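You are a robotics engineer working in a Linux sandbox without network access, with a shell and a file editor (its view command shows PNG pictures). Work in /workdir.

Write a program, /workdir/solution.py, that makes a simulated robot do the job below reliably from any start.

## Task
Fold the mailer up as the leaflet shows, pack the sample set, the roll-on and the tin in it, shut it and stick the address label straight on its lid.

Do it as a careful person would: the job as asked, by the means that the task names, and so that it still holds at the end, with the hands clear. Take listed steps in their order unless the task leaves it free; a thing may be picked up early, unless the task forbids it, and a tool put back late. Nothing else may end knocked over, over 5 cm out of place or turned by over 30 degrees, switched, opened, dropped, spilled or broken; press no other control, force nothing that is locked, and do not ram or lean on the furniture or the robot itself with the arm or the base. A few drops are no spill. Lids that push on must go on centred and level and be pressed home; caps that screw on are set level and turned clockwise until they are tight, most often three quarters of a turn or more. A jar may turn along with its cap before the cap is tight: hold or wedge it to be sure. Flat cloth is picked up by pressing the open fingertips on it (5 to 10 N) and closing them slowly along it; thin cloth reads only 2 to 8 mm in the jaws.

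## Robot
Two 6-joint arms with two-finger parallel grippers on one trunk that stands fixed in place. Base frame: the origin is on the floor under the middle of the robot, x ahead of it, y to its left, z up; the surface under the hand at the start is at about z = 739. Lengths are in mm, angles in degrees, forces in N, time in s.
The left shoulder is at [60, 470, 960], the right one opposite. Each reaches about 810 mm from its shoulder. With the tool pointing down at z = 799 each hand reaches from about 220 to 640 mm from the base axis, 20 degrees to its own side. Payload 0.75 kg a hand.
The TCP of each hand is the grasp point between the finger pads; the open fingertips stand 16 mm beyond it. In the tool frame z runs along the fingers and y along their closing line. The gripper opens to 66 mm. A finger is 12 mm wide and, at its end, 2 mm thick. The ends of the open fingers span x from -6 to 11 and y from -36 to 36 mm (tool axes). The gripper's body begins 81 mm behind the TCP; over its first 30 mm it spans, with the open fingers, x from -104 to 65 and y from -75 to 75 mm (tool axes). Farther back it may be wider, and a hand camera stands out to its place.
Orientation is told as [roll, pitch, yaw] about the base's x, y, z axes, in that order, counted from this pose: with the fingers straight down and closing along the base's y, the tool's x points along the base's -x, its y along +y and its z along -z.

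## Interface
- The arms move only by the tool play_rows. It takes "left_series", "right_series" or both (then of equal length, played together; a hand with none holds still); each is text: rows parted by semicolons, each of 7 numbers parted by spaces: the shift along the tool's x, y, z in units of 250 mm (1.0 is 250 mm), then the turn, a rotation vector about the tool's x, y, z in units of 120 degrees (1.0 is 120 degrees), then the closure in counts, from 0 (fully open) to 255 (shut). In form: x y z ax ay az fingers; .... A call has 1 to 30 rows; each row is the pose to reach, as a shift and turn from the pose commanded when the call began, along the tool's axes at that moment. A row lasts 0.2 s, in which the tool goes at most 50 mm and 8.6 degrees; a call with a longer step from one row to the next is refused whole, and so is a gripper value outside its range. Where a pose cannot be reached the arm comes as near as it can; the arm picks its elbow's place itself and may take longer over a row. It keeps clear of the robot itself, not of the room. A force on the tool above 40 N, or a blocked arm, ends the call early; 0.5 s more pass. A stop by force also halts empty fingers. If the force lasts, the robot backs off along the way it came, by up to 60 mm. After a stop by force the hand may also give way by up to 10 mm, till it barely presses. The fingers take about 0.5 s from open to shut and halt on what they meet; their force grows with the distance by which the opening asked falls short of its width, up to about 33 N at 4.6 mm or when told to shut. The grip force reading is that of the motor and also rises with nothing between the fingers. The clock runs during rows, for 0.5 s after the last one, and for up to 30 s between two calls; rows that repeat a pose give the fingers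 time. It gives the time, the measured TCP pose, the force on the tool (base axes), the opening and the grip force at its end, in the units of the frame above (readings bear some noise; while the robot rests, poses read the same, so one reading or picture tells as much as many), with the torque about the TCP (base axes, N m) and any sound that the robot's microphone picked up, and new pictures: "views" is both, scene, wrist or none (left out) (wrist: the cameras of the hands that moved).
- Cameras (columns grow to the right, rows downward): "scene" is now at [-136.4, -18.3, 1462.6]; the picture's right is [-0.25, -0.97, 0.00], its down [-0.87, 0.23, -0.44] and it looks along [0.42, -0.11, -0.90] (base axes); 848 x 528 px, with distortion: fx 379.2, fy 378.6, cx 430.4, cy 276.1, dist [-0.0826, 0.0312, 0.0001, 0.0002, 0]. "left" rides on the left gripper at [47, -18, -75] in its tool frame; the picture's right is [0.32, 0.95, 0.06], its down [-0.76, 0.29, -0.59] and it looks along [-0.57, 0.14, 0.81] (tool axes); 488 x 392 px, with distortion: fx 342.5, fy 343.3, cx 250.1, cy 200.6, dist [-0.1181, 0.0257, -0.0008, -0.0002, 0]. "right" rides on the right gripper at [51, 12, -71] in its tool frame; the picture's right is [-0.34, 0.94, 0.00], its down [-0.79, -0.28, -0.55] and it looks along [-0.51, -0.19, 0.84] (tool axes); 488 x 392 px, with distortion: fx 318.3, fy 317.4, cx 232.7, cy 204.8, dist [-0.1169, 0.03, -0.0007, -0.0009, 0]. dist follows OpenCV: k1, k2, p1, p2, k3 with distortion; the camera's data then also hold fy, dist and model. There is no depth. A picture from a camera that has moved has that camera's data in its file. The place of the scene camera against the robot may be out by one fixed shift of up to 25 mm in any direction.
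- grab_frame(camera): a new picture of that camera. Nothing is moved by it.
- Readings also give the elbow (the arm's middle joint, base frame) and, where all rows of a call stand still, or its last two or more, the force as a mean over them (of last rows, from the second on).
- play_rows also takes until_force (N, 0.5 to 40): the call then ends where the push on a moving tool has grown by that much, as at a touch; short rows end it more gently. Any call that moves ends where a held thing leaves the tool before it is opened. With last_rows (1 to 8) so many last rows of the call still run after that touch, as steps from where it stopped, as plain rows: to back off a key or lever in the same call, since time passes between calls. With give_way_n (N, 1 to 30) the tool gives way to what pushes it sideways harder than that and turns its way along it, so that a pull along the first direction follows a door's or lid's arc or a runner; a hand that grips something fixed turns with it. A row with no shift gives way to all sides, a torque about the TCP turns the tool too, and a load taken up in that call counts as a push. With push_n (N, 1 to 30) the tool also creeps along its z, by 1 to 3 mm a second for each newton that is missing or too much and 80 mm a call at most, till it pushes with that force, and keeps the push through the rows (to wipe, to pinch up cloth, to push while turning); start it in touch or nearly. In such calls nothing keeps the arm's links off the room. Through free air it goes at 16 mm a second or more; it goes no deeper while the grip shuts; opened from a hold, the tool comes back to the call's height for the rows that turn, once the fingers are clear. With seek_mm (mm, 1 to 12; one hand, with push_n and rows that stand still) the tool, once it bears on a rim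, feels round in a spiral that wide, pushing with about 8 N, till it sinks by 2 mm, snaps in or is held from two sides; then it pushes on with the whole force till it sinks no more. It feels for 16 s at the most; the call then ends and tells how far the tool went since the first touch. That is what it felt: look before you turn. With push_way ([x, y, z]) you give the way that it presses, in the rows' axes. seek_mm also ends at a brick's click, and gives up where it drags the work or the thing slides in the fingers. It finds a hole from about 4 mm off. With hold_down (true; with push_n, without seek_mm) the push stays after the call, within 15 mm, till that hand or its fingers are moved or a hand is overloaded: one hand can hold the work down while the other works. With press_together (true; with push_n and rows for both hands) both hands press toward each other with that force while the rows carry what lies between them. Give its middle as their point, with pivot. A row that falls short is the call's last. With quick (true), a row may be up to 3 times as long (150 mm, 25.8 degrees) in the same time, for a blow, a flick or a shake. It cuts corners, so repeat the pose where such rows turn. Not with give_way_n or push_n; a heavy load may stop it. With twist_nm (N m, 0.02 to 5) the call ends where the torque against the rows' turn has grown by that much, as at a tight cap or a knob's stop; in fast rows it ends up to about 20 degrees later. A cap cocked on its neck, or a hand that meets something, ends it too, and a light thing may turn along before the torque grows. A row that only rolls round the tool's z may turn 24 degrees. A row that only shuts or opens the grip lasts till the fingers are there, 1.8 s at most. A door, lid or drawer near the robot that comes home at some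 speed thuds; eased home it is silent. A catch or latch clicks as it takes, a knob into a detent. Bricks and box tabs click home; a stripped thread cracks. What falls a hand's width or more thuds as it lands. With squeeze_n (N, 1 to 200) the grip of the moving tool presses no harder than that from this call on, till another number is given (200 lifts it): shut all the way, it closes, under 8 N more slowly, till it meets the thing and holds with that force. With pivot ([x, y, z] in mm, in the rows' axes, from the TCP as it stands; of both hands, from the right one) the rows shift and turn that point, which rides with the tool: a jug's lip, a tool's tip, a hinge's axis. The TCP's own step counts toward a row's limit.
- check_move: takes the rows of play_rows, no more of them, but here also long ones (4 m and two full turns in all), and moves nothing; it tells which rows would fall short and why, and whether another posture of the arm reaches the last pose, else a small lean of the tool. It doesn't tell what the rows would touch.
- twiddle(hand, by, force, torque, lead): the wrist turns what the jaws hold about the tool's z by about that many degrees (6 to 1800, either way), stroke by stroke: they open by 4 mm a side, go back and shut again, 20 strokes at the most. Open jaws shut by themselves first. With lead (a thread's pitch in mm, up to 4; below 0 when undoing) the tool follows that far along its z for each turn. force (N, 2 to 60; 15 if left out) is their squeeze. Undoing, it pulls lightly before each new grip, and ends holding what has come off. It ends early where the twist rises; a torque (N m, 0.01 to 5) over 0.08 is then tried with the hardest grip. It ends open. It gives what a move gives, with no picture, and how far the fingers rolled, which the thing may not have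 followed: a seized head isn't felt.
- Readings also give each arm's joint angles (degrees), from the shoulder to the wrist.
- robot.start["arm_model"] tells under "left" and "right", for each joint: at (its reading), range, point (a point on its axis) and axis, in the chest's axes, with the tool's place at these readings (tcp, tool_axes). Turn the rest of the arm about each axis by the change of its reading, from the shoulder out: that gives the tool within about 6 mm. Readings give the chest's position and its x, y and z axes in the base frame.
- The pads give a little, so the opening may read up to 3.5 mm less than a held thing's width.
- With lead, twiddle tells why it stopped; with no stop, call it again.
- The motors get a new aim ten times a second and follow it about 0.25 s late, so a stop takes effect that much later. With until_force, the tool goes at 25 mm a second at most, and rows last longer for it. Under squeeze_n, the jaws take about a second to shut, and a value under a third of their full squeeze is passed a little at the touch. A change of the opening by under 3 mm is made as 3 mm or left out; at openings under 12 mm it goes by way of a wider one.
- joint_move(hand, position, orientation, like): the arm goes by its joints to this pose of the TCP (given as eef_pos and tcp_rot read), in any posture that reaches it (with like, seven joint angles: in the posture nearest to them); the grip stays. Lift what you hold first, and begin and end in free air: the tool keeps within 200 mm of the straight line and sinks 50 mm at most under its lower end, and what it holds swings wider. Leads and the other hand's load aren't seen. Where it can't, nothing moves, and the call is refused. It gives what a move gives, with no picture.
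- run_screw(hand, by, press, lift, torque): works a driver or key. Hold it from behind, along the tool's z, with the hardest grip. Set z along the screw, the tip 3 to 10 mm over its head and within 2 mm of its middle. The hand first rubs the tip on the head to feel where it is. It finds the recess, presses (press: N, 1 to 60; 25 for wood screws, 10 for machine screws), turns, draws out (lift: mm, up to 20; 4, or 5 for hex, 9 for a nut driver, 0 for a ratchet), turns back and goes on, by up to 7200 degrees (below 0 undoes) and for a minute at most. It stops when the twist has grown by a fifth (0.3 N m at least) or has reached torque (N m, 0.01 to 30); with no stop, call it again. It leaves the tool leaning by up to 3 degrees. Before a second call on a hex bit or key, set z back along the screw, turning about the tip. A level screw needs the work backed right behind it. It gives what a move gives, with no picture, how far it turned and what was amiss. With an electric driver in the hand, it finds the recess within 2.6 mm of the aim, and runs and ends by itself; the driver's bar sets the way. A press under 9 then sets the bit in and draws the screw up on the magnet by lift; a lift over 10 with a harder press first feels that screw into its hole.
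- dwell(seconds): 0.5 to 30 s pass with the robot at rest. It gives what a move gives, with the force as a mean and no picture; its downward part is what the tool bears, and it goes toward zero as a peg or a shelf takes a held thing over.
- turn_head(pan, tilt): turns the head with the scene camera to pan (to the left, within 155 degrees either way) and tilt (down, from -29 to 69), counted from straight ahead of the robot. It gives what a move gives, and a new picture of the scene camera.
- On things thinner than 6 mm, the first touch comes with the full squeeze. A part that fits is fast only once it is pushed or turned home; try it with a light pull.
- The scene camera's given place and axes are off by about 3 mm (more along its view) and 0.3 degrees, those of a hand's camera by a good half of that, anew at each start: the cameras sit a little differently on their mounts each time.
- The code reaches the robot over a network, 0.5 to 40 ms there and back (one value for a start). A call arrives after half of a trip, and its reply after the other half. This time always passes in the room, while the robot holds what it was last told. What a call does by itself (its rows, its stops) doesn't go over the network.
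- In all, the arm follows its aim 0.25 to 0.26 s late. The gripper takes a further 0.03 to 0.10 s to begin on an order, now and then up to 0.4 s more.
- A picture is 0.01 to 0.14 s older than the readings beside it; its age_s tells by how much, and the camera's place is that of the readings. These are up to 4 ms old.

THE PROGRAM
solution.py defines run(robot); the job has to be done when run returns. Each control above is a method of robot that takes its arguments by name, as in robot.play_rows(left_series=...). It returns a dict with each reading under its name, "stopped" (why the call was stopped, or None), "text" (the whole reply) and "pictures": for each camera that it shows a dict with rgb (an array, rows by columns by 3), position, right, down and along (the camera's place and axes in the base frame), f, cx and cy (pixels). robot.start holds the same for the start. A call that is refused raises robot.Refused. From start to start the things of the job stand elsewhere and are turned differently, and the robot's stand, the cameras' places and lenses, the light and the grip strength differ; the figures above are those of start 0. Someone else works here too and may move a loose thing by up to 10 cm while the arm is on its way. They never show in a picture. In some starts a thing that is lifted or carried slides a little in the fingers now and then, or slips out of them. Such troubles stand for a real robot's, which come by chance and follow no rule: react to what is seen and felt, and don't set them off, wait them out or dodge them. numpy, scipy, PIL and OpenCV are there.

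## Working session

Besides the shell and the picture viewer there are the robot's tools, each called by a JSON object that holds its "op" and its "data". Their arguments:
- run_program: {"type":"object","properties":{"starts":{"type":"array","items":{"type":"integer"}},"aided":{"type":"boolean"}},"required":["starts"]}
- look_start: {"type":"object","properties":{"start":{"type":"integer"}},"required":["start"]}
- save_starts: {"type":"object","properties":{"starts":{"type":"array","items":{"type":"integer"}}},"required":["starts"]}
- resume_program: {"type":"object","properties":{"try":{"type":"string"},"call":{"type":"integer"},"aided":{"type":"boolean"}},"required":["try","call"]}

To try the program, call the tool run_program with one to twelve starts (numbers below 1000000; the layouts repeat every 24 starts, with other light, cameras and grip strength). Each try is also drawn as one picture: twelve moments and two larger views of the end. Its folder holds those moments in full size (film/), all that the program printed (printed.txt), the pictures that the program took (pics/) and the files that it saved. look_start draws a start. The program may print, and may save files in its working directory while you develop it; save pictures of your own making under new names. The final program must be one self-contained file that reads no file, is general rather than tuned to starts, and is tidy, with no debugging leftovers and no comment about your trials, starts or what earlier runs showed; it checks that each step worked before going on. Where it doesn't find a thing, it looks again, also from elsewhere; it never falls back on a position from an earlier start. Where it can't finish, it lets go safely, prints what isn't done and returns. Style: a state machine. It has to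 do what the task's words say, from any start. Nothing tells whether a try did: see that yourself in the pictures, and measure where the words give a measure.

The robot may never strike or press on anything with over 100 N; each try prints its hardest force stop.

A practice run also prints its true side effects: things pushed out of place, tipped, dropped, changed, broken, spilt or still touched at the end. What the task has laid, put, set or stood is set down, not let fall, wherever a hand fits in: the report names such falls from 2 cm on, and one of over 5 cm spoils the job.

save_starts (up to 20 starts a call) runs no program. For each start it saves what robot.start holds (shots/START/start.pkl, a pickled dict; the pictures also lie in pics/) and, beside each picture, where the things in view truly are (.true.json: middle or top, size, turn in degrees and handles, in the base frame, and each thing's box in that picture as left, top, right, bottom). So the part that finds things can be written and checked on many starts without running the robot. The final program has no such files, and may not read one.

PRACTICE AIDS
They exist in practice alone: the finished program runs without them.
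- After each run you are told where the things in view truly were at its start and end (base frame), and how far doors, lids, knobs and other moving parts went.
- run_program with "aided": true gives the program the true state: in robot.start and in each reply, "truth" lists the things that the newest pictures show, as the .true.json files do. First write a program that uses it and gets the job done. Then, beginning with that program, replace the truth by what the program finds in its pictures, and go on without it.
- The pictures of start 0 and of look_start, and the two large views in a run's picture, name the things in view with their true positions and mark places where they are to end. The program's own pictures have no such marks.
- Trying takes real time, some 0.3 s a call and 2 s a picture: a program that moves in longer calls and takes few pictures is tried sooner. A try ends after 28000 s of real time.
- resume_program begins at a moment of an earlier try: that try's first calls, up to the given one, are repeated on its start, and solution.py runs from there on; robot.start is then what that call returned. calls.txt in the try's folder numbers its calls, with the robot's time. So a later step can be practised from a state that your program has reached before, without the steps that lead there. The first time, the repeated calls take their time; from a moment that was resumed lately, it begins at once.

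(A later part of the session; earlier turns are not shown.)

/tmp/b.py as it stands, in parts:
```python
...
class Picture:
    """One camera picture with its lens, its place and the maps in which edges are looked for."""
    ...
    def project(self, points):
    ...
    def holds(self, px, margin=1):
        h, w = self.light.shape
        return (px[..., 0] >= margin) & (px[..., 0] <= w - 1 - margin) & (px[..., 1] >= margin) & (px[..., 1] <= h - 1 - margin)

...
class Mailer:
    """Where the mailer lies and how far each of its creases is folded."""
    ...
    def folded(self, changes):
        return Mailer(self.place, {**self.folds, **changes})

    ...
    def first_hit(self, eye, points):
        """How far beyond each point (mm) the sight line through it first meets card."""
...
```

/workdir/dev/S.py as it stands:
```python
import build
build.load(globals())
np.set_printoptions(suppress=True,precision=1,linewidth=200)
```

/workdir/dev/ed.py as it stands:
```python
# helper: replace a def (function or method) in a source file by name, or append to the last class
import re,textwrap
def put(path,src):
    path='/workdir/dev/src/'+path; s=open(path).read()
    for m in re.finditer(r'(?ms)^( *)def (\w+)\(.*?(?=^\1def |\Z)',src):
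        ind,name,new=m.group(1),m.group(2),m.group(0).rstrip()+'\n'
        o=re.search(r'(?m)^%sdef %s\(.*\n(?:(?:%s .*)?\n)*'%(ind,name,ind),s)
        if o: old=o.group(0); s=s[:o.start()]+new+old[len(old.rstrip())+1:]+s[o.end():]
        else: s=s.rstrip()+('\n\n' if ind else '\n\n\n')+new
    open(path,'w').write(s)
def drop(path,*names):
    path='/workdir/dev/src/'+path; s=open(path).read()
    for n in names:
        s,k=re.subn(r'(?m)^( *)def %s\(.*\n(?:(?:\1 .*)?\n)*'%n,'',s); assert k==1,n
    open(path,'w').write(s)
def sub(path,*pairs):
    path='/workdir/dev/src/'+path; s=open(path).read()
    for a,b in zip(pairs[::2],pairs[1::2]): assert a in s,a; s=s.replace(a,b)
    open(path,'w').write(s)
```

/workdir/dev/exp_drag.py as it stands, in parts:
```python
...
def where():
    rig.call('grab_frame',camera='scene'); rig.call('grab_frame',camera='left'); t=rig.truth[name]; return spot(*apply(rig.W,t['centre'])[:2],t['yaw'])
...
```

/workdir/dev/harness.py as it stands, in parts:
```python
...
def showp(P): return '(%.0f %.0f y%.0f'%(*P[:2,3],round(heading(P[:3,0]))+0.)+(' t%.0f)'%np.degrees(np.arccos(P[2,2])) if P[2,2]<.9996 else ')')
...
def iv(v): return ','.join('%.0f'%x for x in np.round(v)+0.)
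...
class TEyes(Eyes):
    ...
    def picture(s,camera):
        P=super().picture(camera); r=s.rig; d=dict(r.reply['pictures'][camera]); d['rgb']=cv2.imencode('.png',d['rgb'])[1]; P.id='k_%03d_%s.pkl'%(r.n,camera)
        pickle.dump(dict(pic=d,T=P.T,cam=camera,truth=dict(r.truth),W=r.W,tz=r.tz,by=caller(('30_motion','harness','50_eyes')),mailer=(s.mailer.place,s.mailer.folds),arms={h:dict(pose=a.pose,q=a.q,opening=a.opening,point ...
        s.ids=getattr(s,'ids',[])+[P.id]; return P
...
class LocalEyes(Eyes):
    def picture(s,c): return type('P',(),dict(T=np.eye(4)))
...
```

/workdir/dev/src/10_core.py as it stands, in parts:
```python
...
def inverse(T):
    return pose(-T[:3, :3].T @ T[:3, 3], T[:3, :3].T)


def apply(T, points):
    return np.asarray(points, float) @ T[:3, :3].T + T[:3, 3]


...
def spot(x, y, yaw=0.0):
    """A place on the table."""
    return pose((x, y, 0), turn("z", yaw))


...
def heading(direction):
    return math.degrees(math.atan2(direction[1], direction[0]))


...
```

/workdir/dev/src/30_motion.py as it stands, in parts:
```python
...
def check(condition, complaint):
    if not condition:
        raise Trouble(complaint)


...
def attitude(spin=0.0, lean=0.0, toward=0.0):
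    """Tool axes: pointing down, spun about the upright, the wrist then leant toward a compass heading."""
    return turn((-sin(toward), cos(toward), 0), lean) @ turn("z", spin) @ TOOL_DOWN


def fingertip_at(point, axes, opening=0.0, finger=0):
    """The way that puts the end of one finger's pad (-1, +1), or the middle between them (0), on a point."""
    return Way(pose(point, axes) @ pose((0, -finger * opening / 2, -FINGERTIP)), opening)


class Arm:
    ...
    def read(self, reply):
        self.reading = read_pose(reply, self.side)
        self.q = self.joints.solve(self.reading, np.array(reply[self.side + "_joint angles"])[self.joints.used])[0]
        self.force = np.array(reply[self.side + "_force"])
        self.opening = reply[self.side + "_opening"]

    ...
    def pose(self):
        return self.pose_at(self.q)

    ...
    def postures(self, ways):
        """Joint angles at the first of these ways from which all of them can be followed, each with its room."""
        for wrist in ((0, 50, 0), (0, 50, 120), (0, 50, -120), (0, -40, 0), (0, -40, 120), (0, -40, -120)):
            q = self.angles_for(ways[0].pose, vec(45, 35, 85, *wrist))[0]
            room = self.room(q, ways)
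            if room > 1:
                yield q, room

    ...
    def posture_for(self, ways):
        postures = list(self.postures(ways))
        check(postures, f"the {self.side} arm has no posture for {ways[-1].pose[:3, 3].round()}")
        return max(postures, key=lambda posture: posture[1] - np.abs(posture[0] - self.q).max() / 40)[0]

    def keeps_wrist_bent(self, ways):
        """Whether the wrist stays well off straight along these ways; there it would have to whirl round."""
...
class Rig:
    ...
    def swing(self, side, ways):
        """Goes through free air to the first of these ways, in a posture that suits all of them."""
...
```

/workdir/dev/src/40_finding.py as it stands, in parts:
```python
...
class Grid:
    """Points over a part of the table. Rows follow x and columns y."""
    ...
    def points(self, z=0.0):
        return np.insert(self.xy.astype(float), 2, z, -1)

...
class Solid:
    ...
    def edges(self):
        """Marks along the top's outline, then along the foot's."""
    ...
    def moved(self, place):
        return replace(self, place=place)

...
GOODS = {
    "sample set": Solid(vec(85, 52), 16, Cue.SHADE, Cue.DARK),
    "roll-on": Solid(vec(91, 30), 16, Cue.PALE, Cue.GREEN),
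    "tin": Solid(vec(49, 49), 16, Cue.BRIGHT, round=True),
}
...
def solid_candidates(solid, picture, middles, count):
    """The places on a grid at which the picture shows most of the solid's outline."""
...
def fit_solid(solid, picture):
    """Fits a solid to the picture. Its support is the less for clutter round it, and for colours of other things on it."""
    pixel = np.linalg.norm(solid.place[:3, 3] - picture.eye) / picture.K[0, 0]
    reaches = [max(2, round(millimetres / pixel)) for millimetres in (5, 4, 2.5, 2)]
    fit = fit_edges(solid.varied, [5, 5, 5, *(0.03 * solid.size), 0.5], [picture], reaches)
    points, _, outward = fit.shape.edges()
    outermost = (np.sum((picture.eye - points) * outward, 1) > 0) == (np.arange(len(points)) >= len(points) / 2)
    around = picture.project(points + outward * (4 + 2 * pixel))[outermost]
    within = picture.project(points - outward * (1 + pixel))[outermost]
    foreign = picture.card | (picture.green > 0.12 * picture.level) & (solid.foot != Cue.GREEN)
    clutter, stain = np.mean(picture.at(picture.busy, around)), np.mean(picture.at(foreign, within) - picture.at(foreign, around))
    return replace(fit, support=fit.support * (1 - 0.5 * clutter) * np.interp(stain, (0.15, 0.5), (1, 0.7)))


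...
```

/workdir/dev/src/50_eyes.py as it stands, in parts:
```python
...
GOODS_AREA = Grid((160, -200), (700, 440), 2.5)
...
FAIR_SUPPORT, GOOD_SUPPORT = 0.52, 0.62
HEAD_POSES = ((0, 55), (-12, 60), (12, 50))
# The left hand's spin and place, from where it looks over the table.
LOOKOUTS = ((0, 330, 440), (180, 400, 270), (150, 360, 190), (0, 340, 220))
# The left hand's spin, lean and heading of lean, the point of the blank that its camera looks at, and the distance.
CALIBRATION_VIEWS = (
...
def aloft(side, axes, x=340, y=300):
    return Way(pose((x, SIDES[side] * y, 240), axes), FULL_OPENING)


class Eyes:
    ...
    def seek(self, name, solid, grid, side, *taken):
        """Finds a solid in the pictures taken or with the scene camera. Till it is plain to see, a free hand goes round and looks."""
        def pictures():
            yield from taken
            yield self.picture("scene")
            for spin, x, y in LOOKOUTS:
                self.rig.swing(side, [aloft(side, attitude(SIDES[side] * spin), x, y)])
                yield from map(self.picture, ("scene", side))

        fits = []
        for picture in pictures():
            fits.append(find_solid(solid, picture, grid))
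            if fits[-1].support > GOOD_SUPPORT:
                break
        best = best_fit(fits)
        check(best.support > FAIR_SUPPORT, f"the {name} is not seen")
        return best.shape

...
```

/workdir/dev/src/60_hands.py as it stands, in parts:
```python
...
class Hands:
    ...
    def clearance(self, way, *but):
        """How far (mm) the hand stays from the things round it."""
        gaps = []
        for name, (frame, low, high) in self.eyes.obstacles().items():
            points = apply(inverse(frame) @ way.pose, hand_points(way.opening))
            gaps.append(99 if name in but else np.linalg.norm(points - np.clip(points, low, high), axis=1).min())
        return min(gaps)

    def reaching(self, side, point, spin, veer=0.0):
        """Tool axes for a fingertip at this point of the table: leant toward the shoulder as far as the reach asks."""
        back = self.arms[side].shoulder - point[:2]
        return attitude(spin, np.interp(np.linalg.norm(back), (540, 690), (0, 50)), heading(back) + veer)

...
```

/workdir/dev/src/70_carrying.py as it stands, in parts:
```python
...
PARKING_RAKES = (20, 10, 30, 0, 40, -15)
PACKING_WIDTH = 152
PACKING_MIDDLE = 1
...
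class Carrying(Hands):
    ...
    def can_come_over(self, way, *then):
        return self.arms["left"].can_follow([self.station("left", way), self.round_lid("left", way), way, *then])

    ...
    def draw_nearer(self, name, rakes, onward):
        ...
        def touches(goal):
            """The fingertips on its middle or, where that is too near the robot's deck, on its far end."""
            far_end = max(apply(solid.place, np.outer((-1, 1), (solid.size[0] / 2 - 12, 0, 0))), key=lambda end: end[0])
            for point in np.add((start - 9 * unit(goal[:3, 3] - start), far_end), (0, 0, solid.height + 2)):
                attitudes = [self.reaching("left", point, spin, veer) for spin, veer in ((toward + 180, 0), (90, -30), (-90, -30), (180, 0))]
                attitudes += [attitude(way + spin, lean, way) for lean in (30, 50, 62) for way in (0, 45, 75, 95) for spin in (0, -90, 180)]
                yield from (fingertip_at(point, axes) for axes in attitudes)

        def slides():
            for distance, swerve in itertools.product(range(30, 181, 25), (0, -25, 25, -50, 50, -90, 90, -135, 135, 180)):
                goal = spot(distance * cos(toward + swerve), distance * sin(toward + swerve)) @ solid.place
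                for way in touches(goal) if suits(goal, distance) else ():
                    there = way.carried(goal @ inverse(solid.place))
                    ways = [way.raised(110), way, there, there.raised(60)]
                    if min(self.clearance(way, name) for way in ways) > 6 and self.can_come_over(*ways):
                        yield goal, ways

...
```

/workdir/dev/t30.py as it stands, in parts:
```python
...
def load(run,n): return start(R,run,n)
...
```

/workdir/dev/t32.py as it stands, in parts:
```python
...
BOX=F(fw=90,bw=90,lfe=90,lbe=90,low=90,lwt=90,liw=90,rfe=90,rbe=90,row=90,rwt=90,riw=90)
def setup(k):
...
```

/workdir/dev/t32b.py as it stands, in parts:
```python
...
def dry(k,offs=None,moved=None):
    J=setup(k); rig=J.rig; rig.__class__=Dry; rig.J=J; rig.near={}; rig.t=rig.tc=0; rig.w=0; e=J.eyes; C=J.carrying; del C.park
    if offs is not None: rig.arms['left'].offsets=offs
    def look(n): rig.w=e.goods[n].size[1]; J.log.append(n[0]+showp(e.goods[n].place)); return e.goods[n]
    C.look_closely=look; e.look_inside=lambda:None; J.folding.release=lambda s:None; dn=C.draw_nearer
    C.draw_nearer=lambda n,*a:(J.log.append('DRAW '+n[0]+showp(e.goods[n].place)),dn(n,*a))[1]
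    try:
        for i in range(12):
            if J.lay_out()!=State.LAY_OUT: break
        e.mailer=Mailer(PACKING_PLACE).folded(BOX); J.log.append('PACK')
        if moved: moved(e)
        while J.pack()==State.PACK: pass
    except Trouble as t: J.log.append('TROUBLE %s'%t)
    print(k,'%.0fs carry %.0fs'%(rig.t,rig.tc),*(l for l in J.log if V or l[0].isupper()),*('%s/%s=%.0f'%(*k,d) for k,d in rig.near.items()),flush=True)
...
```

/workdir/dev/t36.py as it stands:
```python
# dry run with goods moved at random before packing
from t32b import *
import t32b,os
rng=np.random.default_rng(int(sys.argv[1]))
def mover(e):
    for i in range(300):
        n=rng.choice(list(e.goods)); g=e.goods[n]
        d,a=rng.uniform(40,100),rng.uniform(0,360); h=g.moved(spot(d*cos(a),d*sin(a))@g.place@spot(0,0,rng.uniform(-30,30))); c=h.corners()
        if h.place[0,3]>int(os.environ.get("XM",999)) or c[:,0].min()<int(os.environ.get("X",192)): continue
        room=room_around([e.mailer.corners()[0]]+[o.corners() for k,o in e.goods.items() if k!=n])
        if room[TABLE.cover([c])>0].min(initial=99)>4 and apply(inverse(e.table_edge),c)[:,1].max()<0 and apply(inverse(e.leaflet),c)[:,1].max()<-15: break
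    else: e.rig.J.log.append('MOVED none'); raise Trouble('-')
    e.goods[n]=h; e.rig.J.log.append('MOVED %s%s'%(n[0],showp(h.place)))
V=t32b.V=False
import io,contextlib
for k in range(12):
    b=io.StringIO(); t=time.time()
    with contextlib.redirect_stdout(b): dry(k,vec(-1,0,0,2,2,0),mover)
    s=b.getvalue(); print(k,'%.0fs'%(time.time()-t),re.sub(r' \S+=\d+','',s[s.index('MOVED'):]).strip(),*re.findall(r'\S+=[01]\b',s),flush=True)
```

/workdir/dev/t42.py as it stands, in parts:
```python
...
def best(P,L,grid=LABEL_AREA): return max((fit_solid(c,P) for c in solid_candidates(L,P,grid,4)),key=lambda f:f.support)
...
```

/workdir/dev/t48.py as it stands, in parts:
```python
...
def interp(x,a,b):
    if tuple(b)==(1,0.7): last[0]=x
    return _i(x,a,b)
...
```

```bash
cd /workdir/dev; cat > t54.py <<'E'
# lookout coverage
from t32 import *
J=setup(19); a=J.rig.arms['left']; C=J.carrying; e=J.eyes; e.goods={}; e.mailer=M=Mailer(PACKING_PLACE).folded(BOX); e.leaflet=spot(620,0,-90)
P=viz.K('073_start19','506_left'); S_=viz.K('073_start19','502_scene')
n,lab=cv2.connectedComponents(P.dark); mask=cv2.dilate(np.uint8(np.isin(lab,np.argsort(-np.bincount(lab.ravel()))[1:3])),np.ones((9,9)))
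G=Grid((200,-160),(661,381),20); pts=G.points(16).reshape(-1,3); ring=np.array([(45*cos(t),45*sin(t),0) for t in range(0,360,30)]); R=(pts[:,None]+ring).reshape(-1,3)
free=~np.all(abs(apply(inverse(M.place),pts)[:,:2])<(85,125),1)
def cover(P,mask):
    px=P.project(R); ok=P.holds(px,6)&(apply(inverse(P.T),R)[:,2]>50)&(P.at(mask,px)<.5)&(M.first_hit(P.eye,R)>0)
    d=np.linalg.norm(pts-P.eye,axis=1); return (ok.reshape(len(pts),-1).mean(1)>.9)&((P.eye[2]-16)/d>.55)&free
sc=cover(S_,mask[:1,:1]*0)&(pts[:,0]>275)
W=np.where(sc,.08,1)*free*np.interp(pts[:,1],(-160,-40),(.2,1))*np.where((pts[:,0]<420)&(pts[:,1]<0),.2,1)
def cv(k):
    P.T=aloft('left',attitude(*k[:3]),*k[3:]).pose@a.camera; return cover(P,mask)
def ok(k):
    w=aloft('left',attitude(*k[:3]),*k[3:]); return C.clearance(w)>55 and any(r>10 and abs(q[3])<100 and q[4]>15 for q,r in a.postures([w]))
def pr(left):
    for r,s,f in zip(*(x.reshape(G.xy.shape[:2])[::-1,::-1] for x in (left,sc,free))): print(''.join(' ' if not c else ('.' if b else '#') if l else 'o' for l,b,c in zip(r,s,f)))
if len(sys.argv)>1:
    left=np.ones(len(pts),bool)
    for k in eval(sys.argv[1]): left&=~cv(k); print(k,ok(k),iv(a.posture_for([aloft('left',attitude(*k[:3]),*k[3:])])))
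    pr(left); sys.exit()
K=[(s,l,t,x,y) for s in range(-150,181,30) for l,t in [(0,0)]+[(l,t) for l in (15,30) for t in range(0,360,45)] for x in (300,400,480) for y in (240,300,360)]
CV={k:cv(k) for k in K}; left=np.ones(len(pts),bool); good={}
for i in range(8):
    for k in sorted(K,key=lambda k:-W[CV[k]&left].sum()):
        if k not in good: good[k]=ok(k)
        if good[k]: break
    print(k,'%.0f of %.0f'%(W[CV[k]&left].sum(),W[left].sum()),iv(a.posture_for([aloft('left',attitude(*k[:3]),*k[3:])]))); left&=~CV[k]
pr(left)
E
time python3 t54.py; python3 -c "
import pickle;from S import *
print([round(apply(inverse(l[1]),(0,250,0))[1]) for l in pickle.load(open('lines.pkl','rb')).values()])" 2>&1 | tail -1
```

```text
(180, 30, 135, 480, 240) 144 of 263 25,8,101,15,44,-164
(0, 30, 45, 300, 240) 56 of 119 27,2,109,29,81,19
(-150, 15, 180, 480, 300) 31 of 63 25,11,93,-7,63,-123
(150, 30, 135, 480, 300) 13 of 32 16,4,106,20,45,155
(30, 15, 90, 300, 240) 5 of 19 37,-9,117,13,63,61
(-120, 15, 180, 300, 240) 4 of 14 51,-9,117,-13,63,-64
(-90, 0, 0, 480, 240) 2 of 9 29,25,70,0,85,-61
(-150, 15, 180, 480, 240) 1 of 8 32,16,85,-9,66,-115
ooooooooooooooooooooooooooo#
oooooooooooooooooooooooooooo
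oooooooooooooooooooooooooooo
oooooooooooooooooooooooooooo
oooooooooooooooooooooooooooo
oooooooooooooooooooooooooooo
oooooooooooooooooooooooooooo
oooooooooooooooooooooooooooo
oooooooooooooooooooooooooooo
oooooooooooooooooooooooooooo
oooooooooooooo            #.
oooooooooooooo            #.
ooooooooooooo#            #.
.oooooooooooo#            #.
ooooooooooooo#            #.
ooooooooooooo#            #.
ooooooooooooo#            #.
oooooooooooooo            ..
oooooooooooooo            ..
oooooooooooooooooooooooooooo
oooooooooooooooooooooooooooo
ooooooooooooooooooooooooooo#
ooooooooooooooooooooooooooo#
ooooooooooooooooooooooooooo#
[-631, -644, -725, -660, -652, -609, -696, -698, -642, -666, -646, -718, -618, -653, -632, -634, -655, -686, -666, -698, -653, -673, -669, -632]
real	0m12.796s
user	0m12.520s
sys	0m0.175s
```

```bash
cd /workdir/dev; cat > t55.py <<'E'
from harness import *
import viz,glob,random
from multiprocessing import Pool
def share(s,P):
    pts=s.edges()[0]; top=pts[:len(pts)//2]; mid=top.mean(0); q=np.concatenate([mid+(top-mid)*t for t in (.4,.75)])
    return P.at(P.card,P.project(q)).mean()
def one(f):
    run,name=f.split('/')[-2:]; d=pickle.load(open(f,'rb'))
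    if not d['by'].startswith(('look_','pack','lay_out','survey')): return []
    p=dict(d['pic']); p['rgb']=cv2.imdecode(p['rgb'],1); P=Picture(p); o=[]
    for n,g in GOODS.items():
        t=d['truth'].get(n)
        if not t or t['n']<int(name[2:5]): continue
        c=apply(d['W'],t['centre']); inside=c[2]-d['tz']>9.6; P.T=pose((0,0,-3*inside))@d['T']
        fit=fit_solid(g.moved(spot(*c[:2],t['yaw'])),P)
        if fit.support>.52: o.append((n,d['cam'],bool(inside),share(fit.shape,P),fit.support,run+'/'+name))
    return o
F_=glob.glob('../runs/06[36]_*/k_*')+glob.glob('../runs/073_*/k_*')
with Pool(2) as p: R=sum(p.map(one,F_,20),[])
for key in sorted({r[:3] for r in R}):
    v=sorted((r[3:] for r in R if r[:3]==key)); print(key,len(v),'median %.2f p95 %.2f'%(v[len(v)//2][0],v[int(len(v)*.95)][0]),'max %.2f sup %.2f %s'%v[-1])
E
time python3 t55.py
```

```text
('roll-on', 'left', False) 114 median 0.00 p95 0.00 max 0.00 sup 0.98 073_start14/k_431_left.pkl
('roll-on', 'left', True) 46 median 0.00 p95 0.00 max 0.02 sup 0.73 073_start19/k_510_left.pkl
('roll-on', 'scene', False) 352 median 0.00 p95 0.03 max 0.25 sup 0.62 063_start25/k_427_scene.pkl
('sample set', 'left', False) 93 median 0.14 p95 0.23 max 0.41 sup 0.74 073_start17/k_428_left.pkl
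('sample set', 'left', True) 89 median 0.15 p95 0.22 max 0.23 sup 0.79 063_start4/k_496_left.pkl
('sample set', 'scene', False) 336 median 0.00 p95 0.15 max 0.18 sup 0.82 063_start26/k_075_scene.pkl
('tin', 'left', False) 98 median 0.00 p95 0.00 max 0.00 sup 0.97 073_start74/k_175_left.pkl
('tin', 'left', True) 115 median 0.00 p95 0.00 max 0.37 sup 0.76 073_start19/k_514_left.pkl
('tin', 'scene', False) 324 median 0.00 p95 0.00 max 0.36 sup 0.56 066_start35/k_452_scene.pkl
('tin', 'scene', True) 54 median 0.00 p95 0.08 max 0.11 sup 0.53 073_start22/k_480_scene.pkl
real	0m30.732s
user	0m43.822s
sys	0m6.797s
```

```bash
cd /workdir/dev; cat > e_.py <<'E'
from ed import *
sub('40_finding.py','''    return replace(fit, support=fit.support * (1 - 0.5 * clutter) * np.interp(stain, (0.15, 0.5), (1, 0.7)))
''','''    rim = points[:len(points) // 2]
    card = np.mean([picture.at(picture.card, picture.project(rim + share * (rim.mean(0) - rim))) for share in (0.25, 0.6)])
    likelihood = (1 - 0.5 * clutter) * np.interp(stain, (0.15, 0.5), (1, 0.7)) * np.interp(card, (0.4, 0.6), (1, 0.6))
    return replace(fit, support=fit.support * likelihood)
''')
sub('50_eyes.py','''# The left hand's spin and place, from where it looks over the table.
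LOOKOUTS = ((0, 330, 440), (180, 400, 270), (150, 360, 190), (0, 340, 220))
''','''# The left hand's spin, lean, heading of lean and place, from where it looks over the table.
LOOKOUTS = ((0, 0, 0, 330, 440), (0, 30, 45, 300, 240), (150, 30, 135, 480, 300), (180, 30, 135, 480, 240),
            (-150, 15, 180, 480, 300), (-120, 15, 180, 300, 240))
''','''            for spin, x, y in LOOKOUTS:
                self.rig.swing(side, [aloft(side, attitude(SIDES[side] * spin), x, y)])
''','''            for spin, lean, toward, x, y in LOOKOUTS:
                self.rig.swing(side, [aloft(side, attitude(SIDES[side] * spin, lean, SIDES[side] * toward), x, y)])
''')
sub('70_carrying.py','''                attitudes = [self.reaching("left", point, spin, veer) for spin, veer in ((toward + 180, 0), (90, -30), (-90, -30), (180, 0))]
                attitudes += [attitude(way + spin, lean, way) for lean in (30, 50, 62) for way in (0, 45, 75, 95) for spin in (0, -90, 180)]
                yield from (fingertip_at(point, axes) for axes in attitudes)
''','''                for (spin, lean), way in itertools.product(SLIDING_ATTITUDES, (toward, toward - 25, 95, 75, 45, 0)):
                    yield fingertip_at(point, attitude(way + spin, lean, way))
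''','''PACKING_WIDTH =''','''# Spins (against the heading of the lean) and leans at which the pads, and not the fingers' smooth sides, bear on a top.
SLIDING_ATTITUDES = ((180, 28), (0, 28), (-90, 28), (-90, 48), (90, 48), (-90, 62))
PACKING_WIDTH =''','''                    if min(self.clearance(way, name) for way in ways) > 6 and self.can_come_over(*ways):
''','''                    if min(self.clearance(way, name) for way in ways) > 6 and self.can_come_over(*ways) and arm.keeps_wrist_bent(ways):
''')
E
python3 e_.py; grep -n 'reaching(' src/*.py; cat > t56.py <<'E'
from harness import *
import glob
from multiprocessing import Pool
def one(f):
    run,name=f.split('/')[-2:]; d=pickle.load(open(f,'rb'))
    if not d['by'].startswith(('look_cl','pack')): return []
    p=dict(d['pic']); p['rgb']=cv2.imdecode(p['rgb'],1); P=Picture(p); P.T=d['T']; o=[]
    for n,g in GOODS.items():
        c=apply(d['W'],d['truth'][n]['centre'])
        for cand in solid_candidates(g,P,GOODS_AREA,6):
            fit=fit_solid(cand,P)
            if np.linalg.norm(fit.shape.place[:2,3]-c[:2])>25: o.append((round(fit.support,2),n,showp(fit.shape.place),'true',iv(c[:2]),run+'/'+name))
    return o
with Pool(2) as p: R=sum(p.map(one,glob.glob('../runs/073_*/k_*'),10),[])
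print(len(R))
for r in sorted(R)[-10:]: print(*r)
E
time python3 t56.py
```

```text
src/60_hands.py:64:    def reaching(self, side, point, spin, veer=0.0):
src/60_hands.py:152:            holds[side] = fingertip_at(point, self.reaching(side, point, heading(self.mailer.place[:3, 0])))
1359
0.49 sample set (538 169 y90) true 611,61 073_start19/k_098_left.pkl
0.5 sample set (413 -67 y1) true 382,-68 073_start74/k_526_scene.pkl
0.5 sample set (439 239 y-8) true 632,188 073_start17/k_118_left.pkl
0.5 tin (626 111 y0) true 381,32 073_start12/k_570_scene.pkl
0.51 sample set (502 266 y-90) true 586,261 073_start22/k_450_scene.pkl
0.51 sample set (502 266 y-90) true 586,261 073_start22/k_451_scene.pkl
0.51 sample set (541 188 y-90) true 382,-68 073_start74/k_530_left.pkl
0.51 sample set (581 134 y-89) true 552,133 073_start12/k_133_left.pkl
0.52 sample set (481 266 y-89) true 586,261 073_start22/k_135_left.pkl
0.53 sample set (414 -69 y-2) true 383,-69 073_start12/k_599_scene.pkl
real	1m3.983s
user	2m2.653s
sys	0m1.972s
```

```bash
cd /workdir/dev; python3 - <<'E'
s=open('t32b.py').read()
s=s.replace("""    try:
        for i in range(12):""","""    td=C.touch_down
    def tdn(w,*a):
        R=w['left'].pose[:3,:3]; z=R[:,2]; J.log.append('L%.0f/%.0f/%s'%(np.degrees(np.arccos(-z[2])),heading(-z),'side' if abs(R[2,1])>.1 else 'rake')); td(w,*a)
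    C.touch_down=tdn; dg=C.drag; C.drag=lambda s,a,b:(J.log.append('T'+showp(b)),dg(s,a,b))
    try:
        for i in range(12):""")
open('t32b.py','w').write(s)
E
(timeout 560 python3 t32b.py "range(0,24,2)" > o1 2>&1 &  timeout 560 python3 t32b.py "range(1,24,2)" > o2 2>&1; wait); cat o1 o2 | sed -E 's/ [^ ]+=[3-6]//g' | grep -E 'DRAW|TROUBLE|=|Error'
```

```text
2 117s carry 69s DRAW s(534 1 y-124) L28/135/rake T(477 57 y-124) PACK
8 72s carry 37s PACK DRAW r(555 265 y-30) L28/158/rake T(527 276 y-30)
14 71s carry 35s PACK DRAW r(623 226 y-102) L28/157/rake T(573 248 y-102)
18 105s carry 64s PACK DRAW t(576 49 y-155) L28/141/rake T(553 68 y-155)
9 103s carry 60s DRAW s(572 109 y55) L28/145/rake T(527 141 y55) PACK
13 79s carry 40s PACK DRAW s(572 112 y-14) L28/145/rake T(544 160 y-14)
19 89s carry 48s PACK DRAW s(604 60 y-135) L48/118/side T(520 123 y-135)
```

```bash
cd /workdir/dev; cat > e_.py <<'E'
from ed import *
sub('60_hands.py','def reaching(self, side, point, spin, veer=0.0):','def reaching(self, side, point, spin):','heading(back) + veer)','heading(back))')
sub('50_eyes.py','check(best.support > FAIR_SUPPORT, f"the {name} is not seen")','check(best.support > (FAIR_SUPPORT + GOOD_SUPPORT) / 2, f"the {name} is not seen")')
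E
python3 e_.py; sed -i 's/for k in range(12):/for k in range(24):/' t36.py; (timeout 570 python3 t36.py 1 > o1 2>&1 &  timeout 570 python3 t36.py 2 > o2 2>&1; wait); cat o1 o2 | grep -E 'DRAW|TROUBLE|=|Error' | cut -c1-170; wc -l o1 o2
```

```text
3 8s MOVED t(561 18 y153) DRAW t(561 18 y153) L48/113/side T(549 46 y153)
7 7s MOVED s(499 114 y135) DRAW s(499 114 y135) L28/75/rake T(554 120 y135)
9 14s MOVED s(502 129 y153) DRAW s(502 129 y153) L28/75/rake T(536 172 y153)
11 34s MOVED t(503 -8 y125) DRAW t(503 -8 y125) TROUBLE the tin lies where it cannot be grasped
12 5s MOVED s(565 83 y78) DRAW s(565 83 y78) L28/118/rake T(542 102 y78)
13 9s MOVED s(512 47 y-22) DRAW s(512 47 y-22) L28/75/rake T(520 202 y-22)
14 5s MOVED r(613 135 y-96) DRAW r(613 135 y-96) L28/149/rake T(587 150 y-96)
15 5s MOVED s(503 82 y97) DRAW s(503 82 y97) L48/75/side T(533 84 y97)
16 12s MOVED r(536 68 y149) DRAW r(536 68 y149) L28/95/rake T(482 186 y149) drag:140/llw=0
18 7s MOVED r(533 191 y99) DRAW t(576 49 y-155) L28/141/rake T(553 68 y-155) carry:195/tf=1
19 10s MOVED s(606 -38 y-145) DRAW s(606 -38 y-145) TROUBLE the sample set lies where it cannot be grasped
22 6s MOVED t(470 136 y99) DRAW t(470 136 y99) L48/95/side T(470 166 y99) carry:195/llw=1
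2 13s MOVED r(467 149 y112) DRAW r(467 149 y112) L48/117/side T(466 179 y112)
3 6s MOVED t(462 139 y107) DRAW t(462 139 y107) L48/75/side T(481 163 y107)
6 8s MOVED r(498 138 y-14) DRAW r(498 138 y-14) L28/95/rake T(472 186 y-14)
8 5s MOVED s(344 270 y112) DRAW r(555 265 y-30) L28/158/rake T(527 276 y-30)
10 6s MOVED t(447 138 y138) DRAW t(447 138 y138) L48/45/side T(425 188 y138)
11 16s MOVED t(503 38 y117) DRAW t(503 38 y117) L48/75/side T(507 93 y117)
13 7s MOVED s(548 17 y0) DRAW s(548 17 y0) L28/112/rake T(556 172 y0)
14 5s MOVED s(487 204 y125) DRAW r(623 226 y-102) L28/157/rake T(573 248 y-102)
15 11s MOVED s(550 33 y148) DRAW s(550 33 y148) L28/113/rake T(479 199 y148) drag:140/llw=0
16 6s MOVED r(512 87 y115) DRAW r(512 87 y115) L48/75/side T(542 89 y115)
18 6s MOVED r(437 232 y110) DRAW t(576 49 y-155) L28/141/rake T(553 68 y-155)
19 10s MOVED r(491 109 y116) DRAW s(604 60 y-135) L28/143/rake T(543 175 y-135) DRAW r(491 109 y116) L28/45/rake T(467 159 y116) pick_up:181/llw=1 carry:195/llw=0
  24 o1
  24 o2
  48 total
```

```bash
cd /workdir/dev; tail ../runs/068_start{14,15,17,18,22}/printed.txt | cut -c1-200; sed -n 166,496p src/60_hands.py
```

```text
==> ../runs/068_start14/printed.txt <==
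PACK: the move was stopped: stopped in row 4 (left hand): the held thing left the tool; the commanded pose is now the measured one
SHUT: the lid stands at 80 degrees

==> ../runs/068_start15/printed.txt <==
FOLD_RIGHT_EARS: the back wall stands at 80 degrees

==> ../runs/068_start17/printed.txt <==
ROLL_RIGHT_SIDE: the right outer wall stands at 0 degrees
SMOOTH_LABEL: the label is not straight

==> ../runs/068_start18/printed.txt <==
PACK: the sample set is not between the fingers
PACK: the sample set does not lie where it was

==> ../runs/068_start22/printed.txt <==
ROLL_LEFT_SIDE: the left outer wall stands at -0 degrees
PEEL_LABEL: the right arm has no posture for [ 336. -405.   82.]
PEEL_LABEL: the right arm has no posture for [ 336. -405.   82.]
PEEL_LABEL: the right arm has no posture for [ 336. -405.   82.]
PEEL_LABEL: the right arm has no posture for [ 336. -405.   82.]
PEEL_LABEL: the right arm has no posture for [ 336. -405.   82.]
PEEL_LABEL: the right arm has no posture for [ 336. -405.   82.]
Not done: sticking the label on

    def flap_finger(self, name, along, spin, rake=0.0):
        """Gives the ways of the outer open finger at a flap's free edge: by fold, distance beyond the edge and lean."""
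        panel = PANELS[name]
        finger = int(np.sign(attitude(spin)[:, 1] @ panel.outward))

        def way(fold, beyond, lean=12, opening=FULL_OPENING):
            point = apply(panel.swing(fold), (*panel.point(along, panel.length + beyond), 0))
            return self.tip(point, attitude(spin, lean, heading(panel.outward)) @ turn("y", -rake), opening, finger)

        return way

    def crank_back_ear(self, far=50):
        """Lifts the flat left back ear off the table by friction on its free edge, so that it keeps a slight fold."""
        name = "left back ear"
        finger, arm = self.flap_finger(name, 76, 0), self.arms["left"]

        def inward(fold):
            return unit(finger(fold, 0).pose[:3, 3] - finger(fold, 1).pose[:3, 3])

        self.approach("left", lambda: [[finger(0, 8).raised(110), finger(0, 8)]])
        self.rig.move("left", *map(finger(0, 8).raised, (60, 10, 3)), finger(0, 8).raised(1).pushing((0, 0, -4)))
        table = 1 + arm.lag[2]
        against = finger(0, -4).raised(table)
        self.rig.move("left", finger(0, 8).raised(table), against, against, against.pushing(3 * inward(0)), speed=15)
        shift = arm.pose[:3, 3] - finger(0, 0).pose[:3, 3]
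        self.rig.move("left", *(finger(fold, 0).shifted(shift).pushing(10 * inward(fold)) for fold in (0, 0, *steps(0, far, 9))), speed=100)
        self.rig.move("left", finger(far, 12), finger(25, 14), speed=100)
        self.leave("left", arm.aim.raised(80), looking_at={name: 18})

    def lift_back_wall(self, far=80):
        """Slips a finger under the cranked left back ear, pinches the ear and lifts the back wall by it."""
        wall, ear = "back wall", "left back ear"
        finger = self.flap_finger(ear, 102, 0, 8)

        def grip(fold, bend, lifting):
            mailer = self.mailer.folded({wall: fold, ear: bend})
            force = lifting * spring_force(wall, fold, 0, 90) * mailer.frame(wall)[:3, 2]
            return pinching(mailer, ear, (106, 122), 0, 0, -22).pushing(force)

        def plan():
            rest = self.mailer.folds[wall] * (self.mailer.folds[wall] > 4)
            swing = self.mailer.place @ PANELS[wall].swing(rest) @ inverse(self.mailer.place)
            under = [finger(fold, beyond, 40).carried(swing) for fold, beyond in ((8, 14), (5, 6), (5, -7), (17, -14), (32, -22), (48, -28))]
            return ([under[0].raised(90), *under], [grip(fold, 51 - (fold - rest) / 3, True) for fold in steps(rest, far, 6)],
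                    [grip(fold, 28, False) for fold in steps(far - 6, far - 38, 10)])

        under, lift, lower = self.approach("left", plan)
        self.rig.move("left", *under[:2])
        self.rig.move("left", *under[1:], lift[0].opened(8), lift[0], speed=50)
        self.rig.move("left", *lift, speed=80)
        self.rig.wait(SETTING_TIME)
        self.rig.move("left", *lower, lower[-1].opened(20), speed=80)
        self.leave("left", lower[-1].opened(20).withdrawn(70), looking_at={wall: set_after(far), ear: 27})

    def lift_front_wall(self, far=58):
        """Rocks the blank by its back wall, so that a finger gets under the front wall, and bends that wall up."""
        name, axes = "front wall", attitude(90, 18, 90)
        finger = self.flap_finger(name, 25, 90, 20)

        def rocking(degrees):
            point = apply(PANELS["back wall"].swing(self.mailer.folds["back wall"] - degrees), (118, 50, CARD + 2))
            return self.tip(point, axes, FULL_OPENING, -1)

        def under(fold, force):
            return finger(fold, -11, 18).pushing(force * self.mailer.place[:3, :3] @ (cos(fold / 2), 0, sin(fold / 2)))

        self.approach("right", lambda: [[finger(19, 11, 18).raised(100), finger(19, 11, 18)]])
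        self.approach("left", lambda: [[rocking(0).shifted((-40, 60, 70)), rocking(0)]], "back wall")
        self.rig.move("right", finger(19, 11, 18))
        self.rig.move("left", rocking(-20), rocking(0), rocking(13), speed=60)
        self.rig.move("right", under(11, 0), speed=40)
        self.rig.move("left", rocking(0), rocking(-10), speed=25)
        floor = self.tip((28, 50, CARD + 2), axes)
        self.rig.move_both({"left": [floor.raised(40), floor.raised(12), floor, floor.pushing((0, 0, -10)), floor.pushing((0, 0, -20))],
                            "right": [*(under(11, force) for force in (0, 0, 1.5, 3)), *(under(fold, 3.5) for fold in steps(11, far, 6))]}, 80)
        self.arms["left"].hold = Hold.PRESS
        self.rig.wait(SETTING_TIME / 2)
        self.leave("right", under(30, 0), finger(17, 9, 18), finger(17, 9, 18).raised(90), looking_at={name: set_after(far)})

    def fold_front_wall(self, far):
        name = "front wall"
        finger = self.flap_finger(name, 25, 90, 20)

        def over(fold, rest):
            beyond, lean = (np.interp(fold, (rest - 6, rest + 25, rest + 60, 160), values) for values in ((-1, -6, -12, -12), (13, 15, 20, 35)))
            force = spring_force(name, fold, 0, 71 + beyond) * self.mailer.folded({name: max(fold, 60)}).frame(name)[:3, 2]
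            return finger(fold, beyond, lean, np.interp(fold, (60, 110), (66, 30))).pushing(force)

        def plan():
            rest = self.mailer.folds[name]
            start = finger(rest - 8, 8, 13)
            return [start.raised(110), start], [over(fold, rest) for fold in steps(rest - 8, far, 6)]

        down, ways = self.approach("right", plan)
        self.rig.move("right", *down)
        self.rig.move("right", *ways, speed=80)
        self.rig.wait(SETTING_TIME)
        back = [finger(fold, -12, 25, 30) for fold in steps(far, 75, 10)]
        self.leave("right", *back, back[-1].raised(70), looking_at={name: set_after(far - 5), "right front ear": -11, "left front ear": -11})

    def behind_back_wall(self, fold, gap=0.0):
        """The left hand's jaws round the back wall's edge, with the rear finger on the wall."""
        axes = turn("x", np.interp(fold, (28, 70), (25, 0))) @ turn("z", np.interp(fold, (28, 90), (-11, -15))) @ attitude(0, 90, 90)
        along, depth, opening = (np.interp(fold, (45, 85), values) for values in ((116, 121), (12, 25), (50, 14)))
        return fingertip_at((along, 95 - depth, -gap), axes, opening, 1).carried(self.mailer.folded({"back wall": fold}).frame("back wall"))

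    def hold_back_wall(self, upright=92):
        """Raises the back wall with a finger of the left hand behind it, and shuts the jaws on it."""
        def plan():
            rest = self.mailer.folds["back wall"]
            start, folds = self.behind_back_wall(rest, 6), steps(rest, upright, 6)
            return [start.withdrawn(90), start], [way.pushing(-spring_force("back wall", fold, rest, 57) * way.pose[:3, 1])
                                                  for fold, way in zip(folds, map(self.behind_back_wall, folds))]

        near, lift = self.approach("left", plan, "back wall")
        shut = Way(lift[-1].pose @ pose((0, (lift[-1].opening - CARD) / 2, 0)), 0, lift[-1].push)
        self.rig.move("left", *near)
        self.rig.move("left", *lift, shut, shut, speed=80)
        self.arms["left"].hold = Hold.BACK_WALL
        self.bear_down("left")
        self.eyes.expect({"back wall": 90, "left back ear": 4})

    def release(self, side):
        """A back wall that no side wall holds up yet is lowered till it rests."""
        if self.arms[side].hold != Hold.BACK_WALL or self.mailer.folds["right outer wall"] > 80:
            super().release(side)
            return
        rest = self.behind_back_wall(set_after(90), 8)
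        self.arms[side].hold = None
        self.rig.move(side, *map(self.behind_back_wall, steps(90, set_after(90), 6)), rest, speed=80)
        self.leave(side, rest.withdrawn(90), looking_at={"back wall": set_after(90)})

    def hold_front_wall(self):
        def grip(fold, opening):
            return pinching(self.mailer.folded({"front wall": fold}), "front wall", (-104, -50), -90, opening, 22)

        def plan():
            near = grip(self.mailer.folds["front wall"], 26)
            return [near.withdrawn(90), near], [grip(89, 12), grip(89, 0), grip(89, 0)]

        near, shut = self.approach("right", plan)
        self.rig.move("right", *near, *shut)
        self.arms["right"].hold = Hold.FRONT_WALL
        self.bear_down("right")

    def bear_down(self, side):
        """Presses the mailer on the table by the wall that this hand grips."""
        arm = self.arms[side]
        if arm.opening < CARD / 4:
            arm.hold = None
            raise Trouble(f"the {side} hand has no hold of the wall")
        self.rig.move(side, Way(arm.pose).pushing((0, 0, -HOLDING_FORCE[arm.hold])))

    def roll_in(self, side, name, along, far):
        """One finger folds a back ear or a wing in while the other comes to back the upright panel that it hangs on."""
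        s = SIDES[side]

        def way(fold, gap=0.0):
            mailer, radius = self.mailer.folded({name: fold}), np.interp(fold, (20, 60, 120), (44, 40, 32))
            spin, lean, toward = (np.interp(fold, (0, 90), values) for values in ((-66, -84), (54, 63), (62, 84)))
            force = spring_force(name, fold, self.mailer.folds[name], radius) * mailer.frame(name)[:3, 2] * (gap == 0)
            wall = mailer.frame(PANELS[name].parent)
            force -= min(0, force @ wall[:3, 2]) * wall[:3, 2]
            leading = on_face(mailer, name, PANELS[name].point(along, radius), attitude(s * spin, lean, s * toward), gap)
            return astride(leading.pushing(force), wall, np.interp(fold, (30, 80, 110, 135), (0, 9, 9, 0)) + gap)

        def plan():
            rest = self.mailer.folds[name]
            return [way(rest, 10).withdrawn(60), way(rest, 10)], [way(fold) for fold in steps(rest, far, 7)]

        near, over = self.approach(side, plan, name)
        self.rig.move(side, *near)
        self.rig.move(side, *over, speed=80)
        self.rig.wait(SETTING_TIME)
        self.leave(side, way(120, 4), way(100, 4), way(90, 10), way(90, 10).withdrawn(80), looking_at={name: set_after(far - 4)})

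    def roll_back_ear(self, side, far):
        self.roll_in(side, side + " back ear", 104, far)

    def roll_wing(self, side, far):
        self.roll_in(side, side + " lid wing", 198, far)

    def twist(self, side, name, point, spin, skew, far, lead=0.0):
        """Takes a flap by its faces, turns it well over, and lets go where it will come to rest.

        The lead (degrees) takes the front wall inward against the push of its bent ear."""
        def grip(fold, opening=0.0, lead=0.0):
            rest, wall = self.mailer.folds[name], self.mailer.folds["front wall"]
            mailer = self.mailer.folded({name: fold, "front wall": np.interp(fold, (rest, rest + 30), (wall, min(wall, 88))) + lead})
            return pinching(mailer, name, point, spin, opening, skew)

        def plan():
            rest = self.mailer.folds[name]
            return ([grip(rest, 32).withdrawn(75), grip(rest, 32)],
                    [grip(fold, 0, np.interp(fold, (far - 55, far), (0, lead))) for fold in steps(rest, far, 6.5)])

        near, over = self.approach(side, plan, name)
        self.rig.move(side, *near, over[0], *over)
        self.rig.wait(SETTING_TIME)
        rest = min(far - 35, 90)
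        back, free = [grip(fold, 0, lead) for fold in steps(far, rest, 6.5)], grip(rest - 6, 28, lead)
        self.leave(side, *back, free, free.withdrawn(80), looking_at={name: set_after(far - 4)})

    def twist_front_ear(self, side, far):
        wall_is_free = self.arms["right"].hold != Hold.FRONT_WALL
        self.twist(side, side + " front ear", (-107, SIDES[side] * 133), 0, SIDES[side] * 104, far, 10 * wall_is_free)

    def twist_wing(self, side, far):
        self.twist(side, side + " lid wing", (203, SIDES[side] * 131), 0, SIDES[side] * -60, far)

    def twist_tuck(self, far):
        self.twist("right", "tuck flap", (284, -66), 90, -70, far)

    def side_finger(self, side, finger, v, z, lean, opening):
        """A fingertip (the inner one +1, the outer one -1) at a side wall, the jaws closing across the wall.

        The tool is never quite upright, which would take the forearm's roll to its limit."""
        s, short = SIDES[side], max(0, self.arms[side].offsets[3] + 0.5)
        rake = np.interp(v, (100, 200), (0, 6)) + np.interp(lean, (0, 25), (-11 - 0.8 * short, 0))
        return self.tip((-35, s * v, z), attitude(180, max(lean, short / 2), s * 90) @ turn("y", rake), opening, s * finger)

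    def raise_side(self, side, tilt=5):
        """The other hand tilts the mailer, so that a finger gets under this side wall and bends it up and over."""
        holder, outer, top = self.arms[OTHER[side]], side + " outer wall", side + " wall top"

        def finger(v, z, lean=35):
            return self.side_finger(side, -1, v, z, lean, FULL_OPENING)

        def under(fold, gap=0.0):
            """From 90 degrees on, the outer wall stands and the rest bends over its top."""
            v, z = 71 * vec(cos(min(fold, 90)), sin(min(fold, 90))) + 58 * vec(cos(fold), sin(fold)) + (98.3, 1.5)
            return finger(v + (1.5 + gap) * sin(fold), z - (1.5 + gap) * cos(fold))

        self.approach(side, lambda: [[finger(260, 120, 25), finger(260, 8, 25), under(90), under(185)]])
        level, edge = holder.aim, self.mailer.place @ spot(0, -SIDES[side] * 99)
        self.rig.move(side, finger(260, 8, 25))
        self.rig.move(holder.side, level.carried(edge @ pose(axes=turn("x", SIDES[side] * tilt)) @ inverse(edge)).pushing((0, 0, -2)), speed=10)
        self.rig.move(side, finger(241, 5, 27), finger(234, 12, 28), finger(228, 28, 30), speed=50)
        self.rig.move(holder.side, level, speed=10)
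        self.rig.move(side, *map(under, steps(22, 185, 12)), speed=90)
        self.rig.wait(SETTING_TIME)
        self.rig.move(side, *map(under, steps(175, 130, 15)), finger(125, 122), finger(170, 105), finger(215, 125))
        self.eyes.expect({outer: set_after(90), top: 35, side + " inner wall": 15})
        self.eyes.observe(side, outer, top, outer)

    def riding(self, side, lean, share=1.0):
        """The inner finger's pad on the inner edge of a side wall's top, with a share of the force that creases it."""
        depth, slack, inward = (np.interp(lean, (0, RIDING_LEAN), values) for values in ((20, 7), (0, 3.5), (0, 9)))
        way = self.side_finger(side, 1, 90.5 - depth * sin(lean), 74 - depth * cos(lean), lean, (9.3 + slack + depth * sin(lean)) / cos(lean))
        return way.pushing(share * self.mailer.place[:3, :3] @ (0, -SIDES[side] * inward, -np.interp(lean, (0, 50), (8, 21))))

    def roll_side(self, side, goal):
        """Rolls a raised side wall up over the ears, creases its top and rolls on; half way, the mailer is slid to the goal."""
        arm, riding = self.arms[side], partial(self.riding, side)
        up = [self.side_finger(side, 1, *key) for key in ((225, 140, 42, 0), (225, 36, 42, 0), (180, 40, 42, 0), (163, 62, 50, 15),
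                                                          (135, 83, 60, 35), (100, 92, 68, 55), (86, 86, RIDING_LEAN, 58))]
        if arm.room(arm.q, [arm.aim, *up, riding(0)]) < 1:
            self.prepare(side, *up, riding(0))
        self.rig.move(side, *up[:2])
        self.rig.move(side, *up[1:], *(riding(RIDING_LEAN, share) for share in steps(0, 1, 0.125)), speed=70)
        self.rig.wait(SETTING_TIME)
        self.rig.move(side, *map(riding, steps(RIDING_LEAN, 35, 9)), riding(35, 0.4), speed=70)
        if gap(self.mailer.place, goal)[0] > 20:
            self.drag(SIDES, self.mailer.place, goal)
            self.bear_down(OTHER[side])
            self.eyes.mailer = self.mailer.moved(goal)
        self.rig.move(side, *map(riding, steps(35, 0, 9)), speed=70)
        self.eyes.expect({f"{side} {name}": 90 for name in ("outer wall", "wall top", "front ear", "back ear")} | {side + " inner wall": 65})
        self.eyes.observe()

    def latch_side(self, side):
        """Squeezes the inner wall's foot out to its slots and works the wall down till the tabs click in."""
        arm, clicks = self.arms[side], self.rig.clicks

        def clamp(z, opening):
            return self.side_finger(side, -1, 99.8, z, 0, opening)

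        self.rig.move(side, clamp(60, 22), clamp(40, 30), clamp(12, 38), speed=50)
        self.rig.move(side, clamp(13, 20), clamp(15, 9), clamp(16, 9).opened(0), speed=15)
        self.rig.wait(SETTING_TIME / 2)
        self.rig.move(side, clamp(15, 11).opened(16), clamp(35, 11).opened(16), speed=40)
        for squeeze in (15, 10, 7):
            if self.rig.clicks == clicks:
                self.rig.move(side, clamp(35, 11).opened(16), clamp(35, 9).opened(0), squeeze_n=squeeze)
                for force in (20, 28):
                    self.rig.move(side, Way(arm.pose).pushing((0, 0, -force)), speed=40)
                self.rig.move(side, Way(arm.pose), Way(arm.pose, 16), squeeze_n=FULL_SQUEEZE)

    def seat_side(self, side):
        """Presses a side wall's top down till the tabs are fully home, and lets go of the wall."""
        lift = [self.side_finger(side, 1, *key) for key in ((86, 80, 0, 20), (86, 84, 35, 35), (86, 82, RIDING_LEAN, 58))]
        self.rig.move(side, *lift, *(self.riding(side, RIDING_LEAN, share) for share in steps(0, 1, 0.125)), speed=70)
        self.rig.wait(SETTING_TIME / 2)
        self.eyes.expect({side + " wall top": 86, side + " inner wall": 94})
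        away = [self.side_finger(side, 1, *key) for key in ((95, 105, 50, 58), (110, 140, 25, 58))]
        self.leave(side, lift[-1], *away, looking_at={side + " outer wall": 90})

    def lid_axes(self, fold):
        return turn("y", np.interp(fold, (0, 55), (0, -20))) @ attitude(90, 40, -90)

    def on_lid(self, fold):
        way = on_face(self.mailer.folded({"lid": fold}), "lid", (208, -35), self.lid_axes(fold))
        return Way(way.pose @ pose((0, FULL_OPENING / 2, 0)), FULL_OPENING)

    def tuck_in(self):
        """With one finger on the tuck flap and one behind the lid, leads the flap in behind the front wall."""
        def fork(lid, tuck, gap=0.0):
            mailer = self.mailer.folded({"lid": lid, "tuck flap": tuck})
            leading = on_face(mailer, "tuck flap", (284, -35), self.lid_axes(lid), gap)
            return astride(leading, mailer.frame("lid"), np.interp(tuck, (70, 100), (8, 1)) + gap)

        def plan():
            lid, tuck = self.mailer.folds["lid"], self.mailer.folds["tuck flap"]
            keys = np.array([(lid, tuck), (np.clip(lid, 25, 46), max(tuck, 80)), (45, 104), (51, 121), (61, 121), (67, 108)])
            above = fork(lid, tuck, 10)
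            return ([above.withdrawn(60).shifted((0, -80, 0)), above.withdrawn(50), above],
                    [fork(*(a + (b - a) * t)) for a, b in zip(keys, keys[1:]) for t in (1 / 3, 2 / 3, 1)], [self.on_lid(92)])

        near, lead, _ = self.approach("right", plan, "tuck flap")
        self.rig.move("right", *near)
        self.rig.move("right", *lead, self.on_lid(69), self.on_lid(72), speed=60)

    def press_lid(self):
        if gap(self.arms["right"].pose, self.on_lid(72).pose)[0] > 30:
            self.approach("right", lambda: [[self.on_lid(72).raised(60), self.on_lid(92)]])
        level = 181 - self.mailer.folds["back wall"]
        self.rig.move("right", *map(self.on_lid, steps(72, level, 5)), self.on_lid(level).pushing((0, 0, -6)), speed=60)
        self.rig.wait(SETTING_TIME)
        self.eyes.expect({"left lid wing": 90, "right lid wing": 90})
        self.leave("right", self.on_lid(level).raised(80), looking_at={"lid": 91, "tuck flap": 89})
```

```bash
cd /workdir/dev; for f in ../runs/073_start*/out.txt ../runs/066_start*/out.txt; do grep -a 'raise_side' $f | grep -a -v '^#' | grep -a -o ' t[0-9]*)' | tr '\n' ' '; echo -n ' | '; done; echo; grep -a 'raise_side' ../runs/073_start17/out.txt | head -12 | cut -c1-170; head -3 ../runs/068_start17/calls.txt; ls ../runs/068_start17
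```

```text
 t3)  t3)  t4)  t4)  |  t2)  t2)  t3)  t4)  |  t3)  t2)  t4)  t4)  |  t3)  t2)  t3)  t3)  |  t3)  t2)  t3)  t3)  |  t3)  t3)  t4)  t4)  |  t3)  t3)  t2)  t3)  |  t3)  t2)  t3)  t3)  |  t3)  t3)  t3)  t3)  |  t2)  t3)  t3)  |  t3)  t2)  t4)  t4)  |  t2)  t2)  t4)  t4)  | 
  307 467s raise_side:400  q 29,-5,117,-158,-51,16
  308 468s raise_side:400  [R lag 0,1,1 F -4,-2,1 o66]
# 311 raise_side:400 (403 41 y3)  ERR 0,0,0 
  312 470s raise_side:402  [R lag 0,-1,1 F 0,2,2 o66]
  313 472s raise_side:403 (403 42 y3 t3) bw:91 low:2 lwt:1 [L lag 1,0,0 F -4,1,7 o2]
  314 473s raise_side:404 (404 45 y2 t2) bw:90 row:7 rwt:4 riw:4 [R lag 2,-1,1 F 1,1,-4 o66]
  315 474s raise_side:405 (404 45 y2) low:1 lbe:9 row:11 rwt:6 riw:5 [L lag 3,4,0 F 3,2,6 o2]
  316 479s raise_side:406 row:88 rwt:84 riw:12 rfe:89 [R lag 3,0,3 F 2,1,4 o66]
  317 488s raise_side:407 rwt:87 riw:10
  318 490s raise_side:408 rwt:50 riw:2 [R lag 0,0,1 F 4,3,-2 o66]
# 321 raise_side:410 (404 45 y2) lbe:9 row:88 rwt:50 riw:2 ERR -1,0,0 rwt-13 riw+14
  382 628s raise_side:400  q 24,-8,120,-153,-50,17
1 1.9 s joint_move
2 3.6 s joint_move
3 4.7 s turn_head
calls.txt
film
film.png
pics
printed.txt
solution.py
```

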